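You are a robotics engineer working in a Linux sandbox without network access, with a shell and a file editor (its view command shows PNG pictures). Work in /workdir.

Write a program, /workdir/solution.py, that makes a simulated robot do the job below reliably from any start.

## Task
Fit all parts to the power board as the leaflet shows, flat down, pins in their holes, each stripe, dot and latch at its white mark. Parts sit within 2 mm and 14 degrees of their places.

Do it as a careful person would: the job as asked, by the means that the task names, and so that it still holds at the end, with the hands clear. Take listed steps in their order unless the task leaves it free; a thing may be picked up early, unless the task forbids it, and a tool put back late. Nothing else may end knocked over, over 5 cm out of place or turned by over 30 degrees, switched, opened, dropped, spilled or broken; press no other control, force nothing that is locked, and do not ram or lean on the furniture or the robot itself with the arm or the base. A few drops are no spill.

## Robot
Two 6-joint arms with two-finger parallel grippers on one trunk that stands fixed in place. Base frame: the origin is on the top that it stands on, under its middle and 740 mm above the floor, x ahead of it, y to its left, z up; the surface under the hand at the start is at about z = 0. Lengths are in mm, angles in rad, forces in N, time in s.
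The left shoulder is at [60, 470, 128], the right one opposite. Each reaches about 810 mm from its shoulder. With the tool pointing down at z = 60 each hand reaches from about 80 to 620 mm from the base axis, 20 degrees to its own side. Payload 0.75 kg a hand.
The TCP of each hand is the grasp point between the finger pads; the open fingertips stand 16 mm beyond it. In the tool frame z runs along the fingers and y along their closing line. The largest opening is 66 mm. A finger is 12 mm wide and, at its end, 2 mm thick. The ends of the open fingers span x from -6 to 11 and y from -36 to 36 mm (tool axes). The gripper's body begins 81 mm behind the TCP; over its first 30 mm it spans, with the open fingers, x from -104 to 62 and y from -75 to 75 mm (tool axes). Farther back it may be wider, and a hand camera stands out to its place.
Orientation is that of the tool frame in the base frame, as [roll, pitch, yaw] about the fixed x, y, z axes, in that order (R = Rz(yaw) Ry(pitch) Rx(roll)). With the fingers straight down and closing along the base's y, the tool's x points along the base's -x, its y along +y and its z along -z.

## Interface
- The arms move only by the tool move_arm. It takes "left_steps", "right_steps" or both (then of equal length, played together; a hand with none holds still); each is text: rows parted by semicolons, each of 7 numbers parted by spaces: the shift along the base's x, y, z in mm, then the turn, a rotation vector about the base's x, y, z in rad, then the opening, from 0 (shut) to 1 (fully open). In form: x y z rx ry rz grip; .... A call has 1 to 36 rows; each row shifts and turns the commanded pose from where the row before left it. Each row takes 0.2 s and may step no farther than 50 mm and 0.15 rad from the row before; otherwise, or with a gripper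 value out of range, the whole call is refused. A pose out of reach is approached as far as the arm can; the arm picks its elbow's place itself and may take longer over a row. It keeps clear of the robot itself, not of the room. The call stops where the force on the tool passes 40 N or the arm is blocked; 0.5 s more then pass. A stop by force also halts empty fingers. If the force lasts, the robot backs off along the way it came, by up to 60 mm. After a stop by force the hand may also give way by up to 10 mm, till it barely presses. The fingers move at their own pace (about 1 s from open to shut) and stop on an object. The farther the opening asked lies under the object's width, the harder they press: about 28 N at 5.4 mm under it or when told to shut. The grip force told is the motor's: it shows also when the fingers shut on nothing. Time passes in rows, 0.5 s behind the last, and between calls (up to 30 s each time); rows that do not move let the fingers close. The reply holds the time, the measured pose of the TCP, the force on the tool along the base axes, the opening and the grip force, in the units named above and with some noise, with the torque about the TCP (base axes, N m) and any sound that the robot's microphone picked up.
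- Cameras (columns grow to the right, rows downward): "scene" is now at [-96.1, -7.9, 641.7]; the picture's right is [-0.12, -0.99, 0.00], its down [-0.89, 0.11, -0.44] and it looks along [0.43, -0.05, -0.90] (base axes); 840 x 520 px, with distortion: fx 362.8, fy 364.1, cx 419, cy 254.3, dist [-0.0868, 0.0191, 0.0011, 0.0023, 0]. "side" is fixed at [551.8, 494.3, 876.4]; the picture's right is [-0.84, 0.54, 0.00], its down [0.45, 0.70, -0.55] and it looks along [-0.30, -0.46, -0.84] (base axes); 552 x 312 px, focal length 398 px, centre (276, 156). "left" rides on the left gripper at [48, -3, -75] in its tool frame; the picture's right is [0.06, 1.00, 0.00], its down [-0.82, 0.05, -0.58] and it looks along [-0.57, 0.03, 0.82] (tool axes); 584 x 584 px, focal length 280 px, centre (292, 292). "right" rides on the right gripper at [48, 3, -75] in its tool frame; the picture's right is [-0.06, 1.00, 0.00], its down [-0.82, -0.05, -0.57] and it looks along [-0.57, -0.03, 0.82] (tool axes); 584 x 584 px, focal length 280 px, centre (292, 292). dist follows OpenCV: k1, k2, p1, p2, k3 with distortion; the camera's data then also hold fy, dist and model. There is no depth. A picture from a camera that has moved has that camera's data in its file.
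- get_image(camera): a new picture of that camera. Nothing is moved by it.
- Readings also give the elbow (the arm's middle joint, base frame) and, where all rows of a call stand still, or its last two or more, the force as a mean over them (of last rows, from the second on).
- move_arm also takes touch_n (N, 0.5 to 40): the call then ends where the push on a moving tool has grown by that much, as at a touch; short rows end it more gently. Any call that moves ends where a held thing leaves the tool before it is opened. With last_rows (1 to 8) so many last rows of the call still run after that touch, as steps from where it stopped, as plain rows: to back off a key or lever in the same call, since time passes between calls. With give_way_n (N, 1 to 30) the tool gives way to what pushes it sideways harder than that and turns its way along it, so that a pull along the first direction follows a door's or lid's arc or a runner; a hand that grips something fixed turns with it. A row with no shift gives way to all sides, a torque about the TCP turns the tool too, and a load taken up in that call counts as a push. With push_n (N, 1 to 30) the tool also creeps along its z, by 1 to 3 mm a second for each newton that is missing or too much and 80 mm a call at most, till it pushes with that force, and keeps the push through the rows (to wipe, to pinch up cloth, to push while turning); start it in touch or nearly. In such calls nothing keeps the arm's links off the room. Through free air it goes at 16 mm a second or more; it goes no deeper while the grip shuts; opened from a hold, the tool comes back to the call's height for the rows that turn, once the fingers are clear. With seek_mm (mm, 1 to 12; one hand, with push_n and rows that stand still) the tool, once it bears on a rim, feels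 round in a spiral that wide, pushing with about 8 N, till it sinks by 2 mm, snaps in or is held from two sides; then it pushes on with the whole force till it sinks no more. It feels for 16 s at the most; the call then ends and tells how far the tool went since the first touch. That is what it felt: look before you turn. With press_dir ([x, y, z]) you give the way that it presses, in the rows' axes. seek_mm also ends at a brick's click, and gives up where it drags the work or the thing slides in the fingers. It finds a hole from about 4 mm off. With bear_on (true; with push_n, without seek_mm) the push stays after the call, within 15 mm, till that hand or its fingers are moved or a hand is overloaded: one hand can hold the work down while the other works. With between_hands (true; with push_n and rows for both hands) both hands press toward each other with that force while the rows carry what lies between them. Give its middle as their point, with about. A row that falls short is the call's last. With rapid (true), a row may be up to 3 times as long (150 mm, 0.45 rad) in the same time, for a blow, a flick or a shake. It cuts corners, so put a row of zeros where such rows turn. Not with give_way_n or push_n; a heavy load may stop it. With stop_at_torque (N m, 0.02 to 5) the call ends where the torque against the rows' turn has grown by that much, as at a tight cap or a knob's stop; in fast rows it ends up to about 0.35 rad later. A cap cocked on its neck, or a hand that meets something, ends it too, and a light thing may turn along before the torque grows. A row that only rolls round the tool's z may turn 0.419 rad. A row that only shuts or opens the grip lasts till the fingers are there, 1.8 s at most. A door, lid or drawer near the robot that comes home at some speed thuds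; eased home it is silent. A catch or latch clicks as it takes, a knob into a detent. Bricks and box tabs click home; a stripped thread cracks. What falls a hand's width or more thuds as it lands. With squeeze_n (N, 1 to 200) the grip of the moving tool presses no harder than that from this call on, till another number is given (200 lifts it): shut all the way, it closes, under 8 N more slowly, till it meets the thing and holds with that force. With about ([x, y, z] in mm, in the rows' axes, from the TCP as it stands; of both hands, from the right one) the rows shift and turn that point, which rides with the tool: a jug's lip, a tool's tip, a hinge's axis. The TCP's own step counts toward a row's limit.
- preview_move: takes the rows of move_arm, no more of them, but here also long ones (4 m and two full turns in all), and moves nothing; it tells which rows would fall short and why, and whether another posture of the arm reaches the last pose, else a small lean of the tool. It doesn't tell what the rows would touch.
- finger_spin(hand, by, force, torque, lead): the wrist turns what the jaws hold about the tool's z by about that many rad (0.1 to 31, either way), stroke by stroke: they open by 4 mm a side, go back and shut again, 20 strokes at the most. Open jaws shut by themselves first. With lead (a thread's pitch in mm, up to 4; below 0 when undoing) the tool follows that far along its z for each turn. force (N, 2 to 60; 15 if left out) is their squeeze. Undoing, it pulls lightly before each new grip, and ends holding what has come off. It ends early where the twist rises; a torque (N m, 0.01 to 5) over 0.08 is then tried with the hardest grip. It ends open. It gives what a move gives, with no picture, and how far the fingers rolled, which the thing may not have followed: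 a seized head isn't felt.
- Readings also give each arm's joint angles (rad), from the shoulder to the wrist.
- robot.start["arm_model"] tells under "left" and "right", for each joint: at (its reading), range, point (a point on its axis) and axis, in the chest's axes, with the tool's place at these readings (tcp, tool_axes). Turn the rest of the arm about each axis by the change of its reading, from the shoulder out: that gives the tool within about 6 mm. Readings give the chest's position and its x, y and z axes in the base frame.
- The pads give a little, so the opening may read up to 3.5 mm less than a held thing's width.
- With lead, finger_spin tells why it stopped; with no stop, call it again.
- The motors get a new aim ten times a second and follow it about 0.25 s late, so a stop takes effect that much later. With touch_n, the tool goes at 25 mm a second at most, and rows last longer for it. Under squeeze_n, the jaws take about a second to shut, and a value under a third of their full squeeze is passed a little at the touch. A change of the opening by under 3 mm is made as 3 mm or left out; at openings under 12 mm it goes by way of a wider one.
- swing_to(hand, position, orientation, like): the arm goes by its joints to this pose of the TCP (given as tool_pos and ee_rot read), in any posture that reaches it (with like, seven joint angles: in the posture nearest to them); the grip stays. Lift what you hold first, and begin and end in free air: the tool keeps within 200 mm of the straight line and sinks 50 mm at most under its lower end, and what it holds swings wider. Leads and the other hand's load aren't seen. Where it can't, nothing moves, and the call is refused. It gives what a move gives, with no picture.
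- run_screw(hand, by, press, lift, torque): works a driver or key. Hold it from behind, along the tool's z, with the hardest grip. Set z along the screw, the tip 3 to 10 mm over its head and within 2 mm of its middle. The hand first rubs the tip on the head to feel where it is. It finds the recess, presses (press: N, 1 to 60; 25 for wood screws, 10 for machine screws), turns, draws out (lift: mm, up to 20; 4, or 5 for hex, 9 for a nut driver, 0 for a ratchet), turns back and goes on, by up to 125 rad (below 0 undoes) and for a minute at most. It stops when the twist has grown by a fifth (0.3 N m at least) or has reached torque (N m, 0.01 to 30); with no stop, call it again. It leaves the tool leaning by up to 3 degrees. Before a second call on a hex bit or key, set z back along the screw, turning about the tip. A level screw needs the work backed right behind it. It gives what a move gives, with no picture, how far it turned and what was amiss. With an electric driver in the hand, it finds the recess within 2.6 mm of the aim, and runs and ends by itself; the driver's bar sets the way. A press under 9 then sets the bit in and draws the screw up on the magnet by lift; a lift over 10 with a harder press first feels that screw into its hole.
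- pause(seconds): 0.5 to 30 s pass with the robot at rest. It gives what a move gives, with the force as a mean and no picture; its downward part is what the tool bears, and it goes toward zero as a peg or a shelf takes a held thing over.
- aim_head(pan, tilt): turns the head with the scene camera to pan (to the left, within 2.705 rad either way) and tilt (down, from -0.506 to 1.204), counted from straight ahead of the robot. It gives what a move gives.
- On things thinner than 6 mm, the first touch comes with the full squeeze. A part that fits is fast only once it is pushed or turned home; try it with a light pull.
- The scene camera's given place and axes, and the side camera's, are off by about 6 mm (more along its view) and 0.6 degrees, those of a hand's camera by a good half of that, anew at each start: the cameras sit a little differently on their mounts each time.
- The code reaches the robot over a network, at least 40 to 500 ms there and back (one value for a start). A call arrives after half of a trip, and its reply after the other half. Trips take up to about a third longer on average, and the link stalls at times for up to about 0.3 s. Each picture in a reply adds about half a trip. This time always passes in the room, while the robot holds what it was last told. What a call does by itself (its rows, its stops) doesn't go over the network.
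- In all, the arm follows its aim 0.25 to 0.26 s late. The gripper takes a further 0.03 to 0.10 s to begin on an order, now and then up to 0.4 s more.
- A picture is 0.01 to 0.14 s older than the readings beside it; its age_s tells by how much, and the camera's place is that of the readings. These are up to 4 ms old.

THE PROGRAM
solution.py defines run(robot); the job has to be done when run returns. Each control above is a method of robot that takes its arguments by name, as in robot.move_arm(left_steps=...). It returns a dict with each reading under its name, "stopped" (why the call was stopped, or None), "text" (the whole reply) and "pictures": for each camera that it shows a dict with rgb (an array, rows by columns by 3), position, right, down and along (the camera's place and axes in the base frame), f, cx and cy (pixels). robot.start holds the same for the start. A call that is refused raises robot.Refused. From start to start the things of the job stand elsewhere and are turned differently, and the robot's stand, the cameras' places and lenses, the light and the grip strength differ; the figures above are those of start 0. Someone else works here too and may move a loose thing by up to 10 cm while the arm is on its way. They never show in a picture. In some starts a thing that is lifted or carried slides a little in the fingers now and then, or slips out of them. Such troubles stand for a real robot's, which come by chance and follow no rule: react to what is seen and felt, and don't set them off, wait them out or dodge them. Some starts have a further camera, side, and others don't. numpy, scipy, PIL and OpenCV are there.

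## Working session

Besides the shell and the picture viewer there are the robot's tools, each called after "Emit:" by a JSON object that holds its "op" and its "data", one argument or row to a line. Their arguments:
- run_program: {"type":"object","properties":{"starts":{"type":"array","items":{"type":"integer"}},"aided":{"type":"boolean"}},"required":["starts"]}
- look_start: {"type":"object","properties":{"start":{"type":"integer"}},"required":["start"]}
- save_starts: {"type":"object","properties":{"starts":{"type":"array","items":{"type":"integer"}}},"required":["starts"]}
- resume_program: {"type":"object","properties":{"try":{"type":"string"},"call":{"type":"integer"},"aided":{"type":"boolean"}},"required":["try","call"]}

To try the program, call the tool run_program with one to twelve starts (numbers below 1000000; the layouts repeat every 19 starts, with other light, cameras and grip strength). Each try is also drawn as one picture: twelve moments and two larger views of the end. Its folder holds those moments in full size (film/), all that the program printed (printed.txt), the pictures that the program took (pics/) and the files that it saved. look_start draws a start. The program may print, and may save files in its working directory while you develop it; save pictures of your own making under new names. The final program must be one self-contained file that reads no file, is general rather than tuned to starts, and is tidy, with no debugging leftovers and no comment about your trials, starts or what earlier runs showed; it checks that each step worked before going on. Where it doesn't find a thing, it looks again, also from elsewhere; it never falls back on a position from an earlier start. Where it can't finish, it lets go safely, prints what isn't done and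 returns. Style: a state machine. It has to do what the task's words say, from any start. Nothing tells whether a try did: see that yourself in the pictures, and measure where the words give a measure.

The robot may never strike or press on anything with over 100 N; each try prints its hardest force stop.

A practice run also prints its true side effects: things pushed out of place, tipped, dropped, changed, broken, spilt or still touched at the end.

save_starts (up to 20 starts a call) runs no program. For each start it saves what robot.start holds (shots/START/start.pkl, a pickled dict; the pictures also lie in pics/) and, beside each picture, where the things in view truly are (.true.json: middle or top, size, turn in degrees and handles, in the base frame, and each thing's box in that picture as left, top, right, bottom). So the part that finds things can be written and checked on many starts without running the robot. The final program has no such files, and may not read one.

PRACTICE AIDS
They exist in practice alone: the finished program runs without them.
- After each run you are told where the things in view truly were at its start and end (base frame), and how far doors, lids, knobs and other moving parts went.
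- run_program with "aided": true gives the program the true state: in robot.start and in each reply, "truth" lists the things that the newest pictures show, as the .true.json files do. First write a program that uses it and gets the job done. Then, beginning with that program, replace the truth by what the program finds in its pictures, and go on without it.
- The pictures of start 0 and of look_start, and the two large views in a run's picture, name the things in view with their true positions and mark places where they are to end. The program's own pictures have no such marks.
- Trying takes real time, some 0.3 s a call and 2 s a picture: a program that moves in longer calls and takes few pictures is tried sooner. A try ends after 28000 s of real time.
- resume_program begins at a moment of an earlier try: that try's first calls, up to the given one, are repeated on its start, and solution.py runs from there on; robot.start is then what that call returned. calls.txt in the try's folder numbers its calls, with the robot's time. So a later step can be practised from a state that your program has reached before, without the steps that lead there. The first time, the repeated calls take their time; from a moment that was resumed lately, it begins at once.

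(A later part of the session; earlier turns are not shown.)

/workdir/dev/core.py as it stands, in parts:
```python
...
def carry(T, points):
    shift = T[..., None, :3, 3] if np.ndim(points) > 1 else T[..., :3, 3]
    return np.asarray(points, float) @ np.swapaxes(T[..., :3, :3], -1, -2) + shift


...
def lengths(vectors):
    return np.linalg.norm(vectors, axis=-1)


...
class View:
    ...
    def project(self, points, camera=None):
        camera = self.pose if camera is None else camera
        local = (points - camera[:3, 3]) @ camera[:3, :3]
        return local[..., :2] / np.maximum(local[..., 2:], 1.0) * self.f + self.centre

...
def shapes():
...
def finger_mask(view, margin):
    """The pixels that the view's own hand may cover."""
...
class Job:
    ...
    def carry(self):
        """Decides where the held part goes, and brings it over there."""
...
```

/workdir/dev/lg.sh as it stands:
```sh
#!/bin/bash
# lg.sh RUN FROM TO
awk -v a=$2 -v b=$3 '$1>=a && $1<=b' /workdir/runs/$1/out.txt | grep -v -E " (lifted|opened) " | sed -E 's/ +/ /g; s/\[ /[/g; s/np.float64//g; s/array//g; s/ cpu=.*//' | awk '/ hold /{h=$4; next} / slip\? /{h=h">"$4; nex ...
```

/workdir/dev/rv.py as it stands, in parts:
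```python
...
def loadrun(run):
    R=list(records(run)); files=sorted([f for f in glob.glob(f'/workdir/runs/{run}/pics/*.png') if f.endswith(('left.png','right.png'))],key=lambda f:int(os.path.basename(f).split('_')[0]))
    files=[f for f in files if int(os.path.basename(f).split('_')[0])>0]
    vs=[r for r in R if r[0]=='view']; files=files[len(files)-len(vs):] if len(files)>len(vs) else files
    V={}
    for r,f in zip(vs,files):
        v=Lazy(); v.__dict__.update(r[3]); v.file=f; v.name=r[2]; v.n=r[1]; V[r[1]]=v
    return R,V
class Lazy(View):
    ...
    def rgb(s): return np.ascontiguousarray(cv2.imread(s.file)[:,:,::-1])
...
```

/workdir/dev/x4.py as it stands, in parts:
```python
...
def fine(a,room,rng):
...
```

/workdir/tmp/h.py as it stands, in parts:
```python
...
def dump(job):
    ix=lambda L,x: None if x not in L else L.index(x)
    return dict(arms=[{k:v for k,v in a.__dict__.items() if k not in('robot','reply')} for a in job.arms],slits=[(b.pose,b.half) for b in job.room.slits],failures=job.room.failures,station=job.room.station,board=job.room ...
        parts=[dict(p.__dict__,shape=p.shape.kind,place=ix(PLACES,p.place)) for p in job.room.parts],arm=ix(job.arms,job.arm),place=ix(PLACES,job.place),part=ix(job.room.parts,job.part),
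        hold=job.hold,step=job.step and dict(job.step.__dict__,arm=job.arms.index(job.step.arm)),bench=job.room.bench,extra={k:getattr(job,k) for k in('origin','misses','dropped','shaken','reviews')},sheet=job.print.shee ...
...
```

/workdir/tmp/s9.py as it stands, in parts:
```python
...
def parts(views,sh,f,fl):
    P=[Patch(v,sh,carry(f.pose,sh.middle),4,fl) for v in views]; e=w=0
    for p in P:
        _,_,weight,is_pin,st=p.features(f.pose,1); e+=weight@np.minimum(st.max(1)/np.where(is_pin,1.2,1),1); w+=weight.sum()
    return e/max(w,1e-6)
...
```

Emit:
{"op": "resume_program", "data": {
  "try": "022_start27",
  "call": 249
}}

```text
start 27: the program ran to its end; ended at 529 s after 44 calls; force stops 0; side effects: pb backlight is still touched; picture: runs/023_start27/film.png
truly, at the start (base frame, mm): power board middle [253.0, -42.0, 19.0], turned -159.0 degrees; mains connector middle [155.0, 126.0, 7.0], turned 93.0 degrees; output connector middle [324.0, -379.0, 6.0], turned 17.0 degrees; backlight connector middle [223.0, -409.0, 5.0], turned 8.0 degrees; relay middle [50.0, 79.0, 10.0], turned 26.0 degrees; drum choke middle [145.0, -220.0, 6.0], turned -87.0 degrees; film capacitor middle [152.0, 273.0, 11.0], turned 0.0 degrees; film capacitor middle [390.0, 301.0, 12.0], turned -174.0 degrees; line choke middle [470.0, 259.0, 12.0], turned 94.0 degrees; small transformer middle [453.0, 128.0, 19.0], turned -13.0 degrees; large transformer middle [390.0, 141.0, 25.0], turned -90.0 degrees; small capacitor middle [94.0, -291.0, 7.0], turned 17.0 degrees; small capacitor middle [451.0, -15.0, 14.0], turned -108.0 degrees; small capacitor middle [281.0, -366.0, 11.0], turned 172.0 degrees; small capacitor middle [470.0, -323.0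, 10.0], turned -140.0 degrees; heat sink middle [354.0, 307.0, 9.0], turned -20.0 degrees
truly, at the end (base frame, mm): power board middle [253.0, -42.0, 19.0], turned -159.0 degrees; mains connector middle [328.0, 41.0, 28.0], turned -159.0 degrees; output connector middle [168.0, -109.0, 28.0], turned 111.0 degrees; backlight connector middle [392.0, -331.0, 19.0], turned -90.0 degrees; relay middle [50.0, 79.0, 10.0], turned 26.0 degrees; drum choke middle [145.0, -220.0, 6.0], turned -87.0 degrees; film capacitor middle [152.0, 273.0, 10.0], turned 0.0 degrees; film capacitor middle [390.0, 301.0, 12.0], turned -174.0 degrees; line choke middle [470.0, 259.0, 12.0], turned 94.0 degrees; small transformer middle [453.0, 128.0, 19.0], turned -13.0 degrees; large transformer middle [390.0, 141.0, 25.0], turned -90.0 degrees; small capacitor middle [94.0, -291.0, 7.0], turned 17.0 degrees; small capacitor middle [451.0, -15.0, 14.0], turned -108.0 degrees; small capacitor middle [282.0, -366.0, 10.0], turned 174.0 degrees; small capacitor middle [471.0, -323.0, 9.0], turned -149.0 degrees; heat sink middle [354.0, 307.0, 9.0], turned -20.0 degrees
fitted 2 setbacks 0 cpu 3 rss 132
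```

```bash
cd /workdir; ls runs | tail -1; grep -E "slide|cross|miss|CRASH|SETB" runs/$(ls runs | tail -1)/out.txt | sed -E 's/ +/ /g'
```

```text
023_start27
250 miss [-3.9 0.1 39.4 0.5 1.3 0.4] [1.7 0.1 3.4]
252 miss [-7.7 -1.1 18.9 -0.3 -0.2 -0.1] [ 1.1 -0.1 4. ]
254 miss [-8.3 -0.2 7.7 -0.1 0.1 0.1] [ 1.2 -0.6 4.5]
256 slide 1 [ 0.5 -0.1] got [ 0.5 0.2 -0.1] z 5.8 [-7.2 -3.2 3.8]
257 slide 1 [-3.5 0.9] got [0.2 0.1 0.2] z 6.0 [6.6 1.4 7.2]
258 slide 1 [-1.1 -2. ] got [-0.2 0.5 0.4] z 6.4 [7.4 3.8 4.2]
259 slide 1 [-1.8 1.2] got [-1.5 -0.3 -0.4] z 6.0 [9.2 2.1 5.2]
260 slide 1 [-1.5 -2.1] got [-1.8 -0.6 0.1] z 6.1 [7.1 4.7 6.3]
261 slide 1 [3.2 1. ] got [0.1 0.3 0.3] z 6.3 [-6.9 -1.7 5.5]
262 slide 1 [-0.7 -0. ] got [ 0.1 -0.2 0. ] z 6.4 [5.4 2.4 3.9]
263 slide 2 [ 3.2 -0.1] got [ 2.3 -0.2 -0.2] z 6.2 [-7.1 -1.9 3.6]
264 slide 2 [-2.8 1.1] got [-0.2 0.1 -0.2] z 6.0 [5.5 1.7 7.4]
265 slide 2 [-0. -1.7] got [ 0.1 -0.1 -0.1] z 6.0 [4.3 2.6 9.2]
266 slide 2 [-0.9 2.1] got [-0.7 -0.4 -0. ] z 6.0 [7.7 0.8 7.1]
267 slide 2 [-1.5 -1.1] got [-0.3 -0. 0.2] z 6.2 [8. 3.5 7.7]
268 slide 2 [1.6 1.4] got [-0.1 0.5 -0.3] z 5.9 [-6.2 -3.1 4.6]
269 slide 2 [-2. 0.3] got [-0.4 1.3 0.1] z 6.0 [8. 1. 8.2]
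270 slide 4 [ 2.4 -1.2] got [ 0.5 -0. 0.3] z 6.3 [-7.6 -2.3 5.6]
271 slide 4 [-1.8 -0.2] got [-0.4 -0.1 -0.4] z 5.9 [4.8 2.3 5.6]
272 slide 4 [ 1.2 -2.8] got [ 1. -0.2 0.5] z 6.4 [-4.9 0.8 7.1]
273 slide 4 [-0.6 1. ] got [0.2 0.1 0.2] z 6.6 [1.6 0.5 8.5]
274 slide 4 [-2.1 -2.7] got [-0.4 -0.5 -0.5] z 6.1 [6.5 5.5 9.7]
275 slide 4 [1.2 0.2] got [-0.4 -0.4 -0.2] z 5.8 [-7.2 -0.1 7.2]
276 slide 4 [-2.1 -0. ] got [0.2 0. 0. ] z 5.8 [7.3 2.9 6. ]
277 slide 1 [ 1.5 -0.2] got [-1.3 -0.2 0.3] z 6.1 [-3.9 -0.3 4.7]
278 slide 1 [-0.7 1.1] got [0.1 0.2 0.1] z 6.2 [4.7 2. 5.1]
279 slide 1 [ 1.8 -1.8] got [ 0.4 -0.6 0.2] z 6.4 [-3.9 -0.7 4.8]
280 slide 1 [0.7 2.5] got [-0.2 0.2 -0.3] z 6.1 [-5.7 -3.8 2.8]
281 slide 1 [-0.3 -1.2] got [ 0.5 -0.3 0.1] z 6.2 [5. 3.8 4.9]
282 slide 1 [2.2 1.5] got [ 0.6 0.8 -0.1] z 6.1 [-6.8 -3.5 2.9]
283 slide 1 [-2.2 0.2] got [ 0.1 0.2 -0.2] z 5.9 [5.9 0.6 5.4]
284 cross [ 2.6 -0.3] got [0.3 0.7 0.4] at -8.4 -1.0 z 6.3 [-6.8 -2.9 3.6]
285 cross [ 3.6 -1.1] got [ 3.2 -1. 0.3] at -5.2 -0.1 z 6.6 [-7.4 -2.4 5. ]
286 cross [ 1.6 -0.1] got [ 0.9 -0.3 -0.9] at -4.4 0.2 z 5.7 [-7.9 -1.9 4.3]
287 cross [2. 0.2] got [ 1.6 -0.5 0.3] at -2.8 0.7 z 6.0 [-7.4 -2.3 4.9]
288 cross [1.6 0.7] got [1.1 0.8 0.4] at -1.7 -0.1 z 6.4 [-5.9 -2.4 4.9]
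289 cross [ 1.7 -0.2] got [ 0.6 -1.4 -3.3] at -1.2 1.4 z 3.0 [-4.5 -1.8 1.5]
290 cross [2.4 1.4] got [ 2.1 0.9 -1. ] at 0.9 0.5 z 2.0 [-10.4 -4.5 4.5]
291 cross [1.5 0.4] got [0.5 0.4 0.2] at 1.3 0.0 z 2.1 [-13.7 -5.2 4.1]
292 cross [2.3 0. ] got [-0.1 -0.5 -0.6] at 1.0 0.6 z 1.5 [-16.1 -4.5 5.2]
293 miss [ 1.4 -0.1 2.1 -0.6 0.9 0.1] [-16.1 -4.5 5.2]
```

```bash
cd /workdir
cd dev; export PYTHONPATH=.:$PYTHONPATH; cat > ../tmp/h4.py <<'EOF'
from rv import *
def edges_of(view,shape,T):
    p=view.project(carry(T,shape.hull)); mask=np.zeros(view.rgb.shape[:2],np.uint8)
    cv2.fillConvexPoly(mask,cv2.convexHull(p.round().astype(np.int32)),1); mask=(cv2.dilate(mask,np.ones((7,1),np.uint8))>0)&~finger_mask(view,2)
    return mask
def grad(view):
    im=cv2.GaussianBlur(np.sqrt(view.rgb+10.).astype(np.float32),(0,0),0.8)
    return np.minimum(lengths(cv2.Sobel(im,-1,0,1,ksize=1)),1.0)
out=[]
for run in sys.argv[1:]:
    R,V=loadrun(run); ref=None; st=None
    for r in R:
        if r[0]=='state':
            st=r[3]
            if st=='lift': ref=None
        if r[0]=='fit' and r[2].startswith(' hold'):
            kind,T,k=r[3]; v=V[r[1]]; g=grad(v)
            if ref is None: ref=(g,edges_of(v,shapes()[kind],T)); continue
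            m=ref[1]; c=[np.corrcoef(ref[0][m],np.roll(g,d,0)[m])[0,1] for d in range(-12,13)]
            out.append((run[-2:],r[1],st,kind,c[12],max(c[9],c[15]),int(np.argmax(c))-12,max(c))); del v.__dict__['rgb']
pickle.dump(out,open('/tmp/h4.pkl','wb'))
for kind in sorted({o[3] for o in out}):
    a=np.array([o[4:6] for o in out if o[3]==kind]); print(kind,len(a),'same',np.percentile(a[:,0],(0,5,25,50)).round(2).tolist(),'3px',np.percentile(a[:,1],(50,95,100)).round(2).tolist())
for o in out:
    if abs(o[6])>1 or o[4]<.35: print(*o[:4],'%.2f %.2f %d %.2f'%o[4:])
EOF
python3 ../tmp/h4.py 022_start{37,23,20,21,22,24,27} | cut -c1-110 | head -90
```

```text
backlight connector 147 same [0.36, 0.4, 0.59, 0.67] 3px [0.28, 0.5, 0.65]
bulk capacitor 2 same [0.63, 0.63, 0.63, 0.63] 3px [0.41, 0.41, 0.41]
drum choke 164 same [0.19, 0.23, 0.47, 0.52] 3px [0.43, 0.62, 0.68]
film capacitor 112 same [0.06, 0.61, 0.72, 0.77] 3px [0.42, 0.57, 0.75]
large transformer 77 same [0.57, 0.62, 0.68, 0.73] 3px [0.47, 0.6, 0.62]
line choke 35 same [0.58, 0.65, 0.71, 0.75] 3px [0.44, 0.5, 0.52]
mains connector 89 same [0.5, 0.56, 0.65, 0.72] 3px [0.17, 0.37, 0.45]
output connector 95 same [0.6, 0.64, 0.71, 0.74] 3px [0.36, 0.57, 0.64]
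relay 43 same [0.58, 0.63, 0.69, 0.74] 3px [0.4, 0.46, 0.54]
small capacitor 51 same [0.36, 0.45, 0.65, 0.7] 3px [0.22, 0.45, 0.51]
small transformer 12 same [0.64, 0.64, 0.64, 0.69] 3px [0.25, 0.3, 0.31]
20 335 stand drum choke 0.40 0.63 3 0.63
20 337 stand drum choke 0.43 0.64 5 0.67
20 339 stand drum choke 0.42 0.57 3 0.57
20 341 stand drum choke 0.39 0.65 3 0.65
20 343 stand drum choke 0.40 0.65 3 0.65
20 345 stand drum choke 0.39 0.63 5 0.64
20 347 stand drum choke 0.39 0.63 5 0.64
20 349 stand drum choke 0.38 0.62 5 0.65
20 351 stand drum choke 0.45 0.68 3 0.68
20 353 stand drum choke 0.48 0.62 4 0.65
20 355 stand drum choke 0.23 0.26 7 0.31
20 421 stand drum choke 0.51 0.46 2 0.52
20 466 stand drum choke 0.48 0.48 -2 0.52
20 469 recover drum choke 0.47 0.47 -2 0.49
20 495 stand drum choke 0.47 0.49 -2 0.51
20 497 stand drum choke 0.47 0.48 -2 0.51
20 500 recover drum choke 0.45 0.44 -2 0.47
20 502 set_down drum choke 0.31 0.30 -1 0.33
20 504 set_down drum choke 0.30 0.29 -1 0.32
20 528 stand drum choke 0.21 0.57 4 0.65
20 530 stand drum choke 0.19 0.61 4 0.73
20 532 stand drum choke 0.19 0.60 4 0.69
20 534 stand drum choke 0.21 0.54 4 0.59
20 536 stand drum choke 0.20 0.53 4 0.58
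20 538 stand drum choke 0.21 0.53 4 0.57
20 540 stand drum choke 0.20 0.54 4 0.58
20 542 stand drum choke 0.21 0.54 4 0.57
20 544 stand drum choke 0.25 0.62 4 0.67
20 546 stand drum choke 0.28 0.63 4 0.66
20 548 stand drum choke 0.37 0.61 4 0.61
21 372 stand drum choke 0.38 0.42 2 0.45
21 374 stand drum choke 0.44 0.51 2 0.56
21 378 stand drum choke 0.52 0.52 2 0.59
21 380 stand drum choke 0.50 0.53 2 0.58
21 382 stand drum choke 0.50 0.52 2 0.58
21 384 stand drum choke 0.49 0.54 2 0.60
21 386 stand drum choke 0.44 0.47 2 0.52
21 388 stand drum choke 0.46 0.48 2 0.53
21 390 stand drum choke 0.48 0.49 2 0.53
24 421 stand drum choke 0.24 0.44 -5 0.56
24 684 insert film capacitor 0.16 0.74 3 0.74
24 686 insert film capacitor 0.06 0.71 3 0.71
24 688 insert film capacitor 0.11 0.75 3 0.75
24 690 insert film capacitor 0.19 0.66 3 0.66
24 692 insert film capacitor 0.14 0.62 4 0.64
```

```bash
cd /workdir; ls; ls src dev; wc -l src/*
```

```text
dev
pics
runs
shots
solution.py
src
start0
tmp
dev:
__pycache__
build.py
core.py
data.py
drv.py
e1.py
e5.py
ed.py
go.sh
harness.py
kin.py
lg.sh
rv.py
x1.py
x2.py
x3.py
x4.py
x5.py
xcommon.py

src:
00_head.py
10_geometry.py
20_board.py
30_parts.py
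35_colours.py
40_vision.py
45_room.py
50_arm.py
55_survey.py
60_plan.py
70_job.py
    17 src/00_head.py
   175 src/10_geometry.py
   219 src/20_board.py
   248 src/30_parts.py
    53 src/35_colours.py
   284 src/40_vision.py
   141 src/45_room.py
   277 src/50_arm.py
   166 src/55_survey.py
   258 src/60_plan.py
   563 src/70_job.py
  2401 total
```

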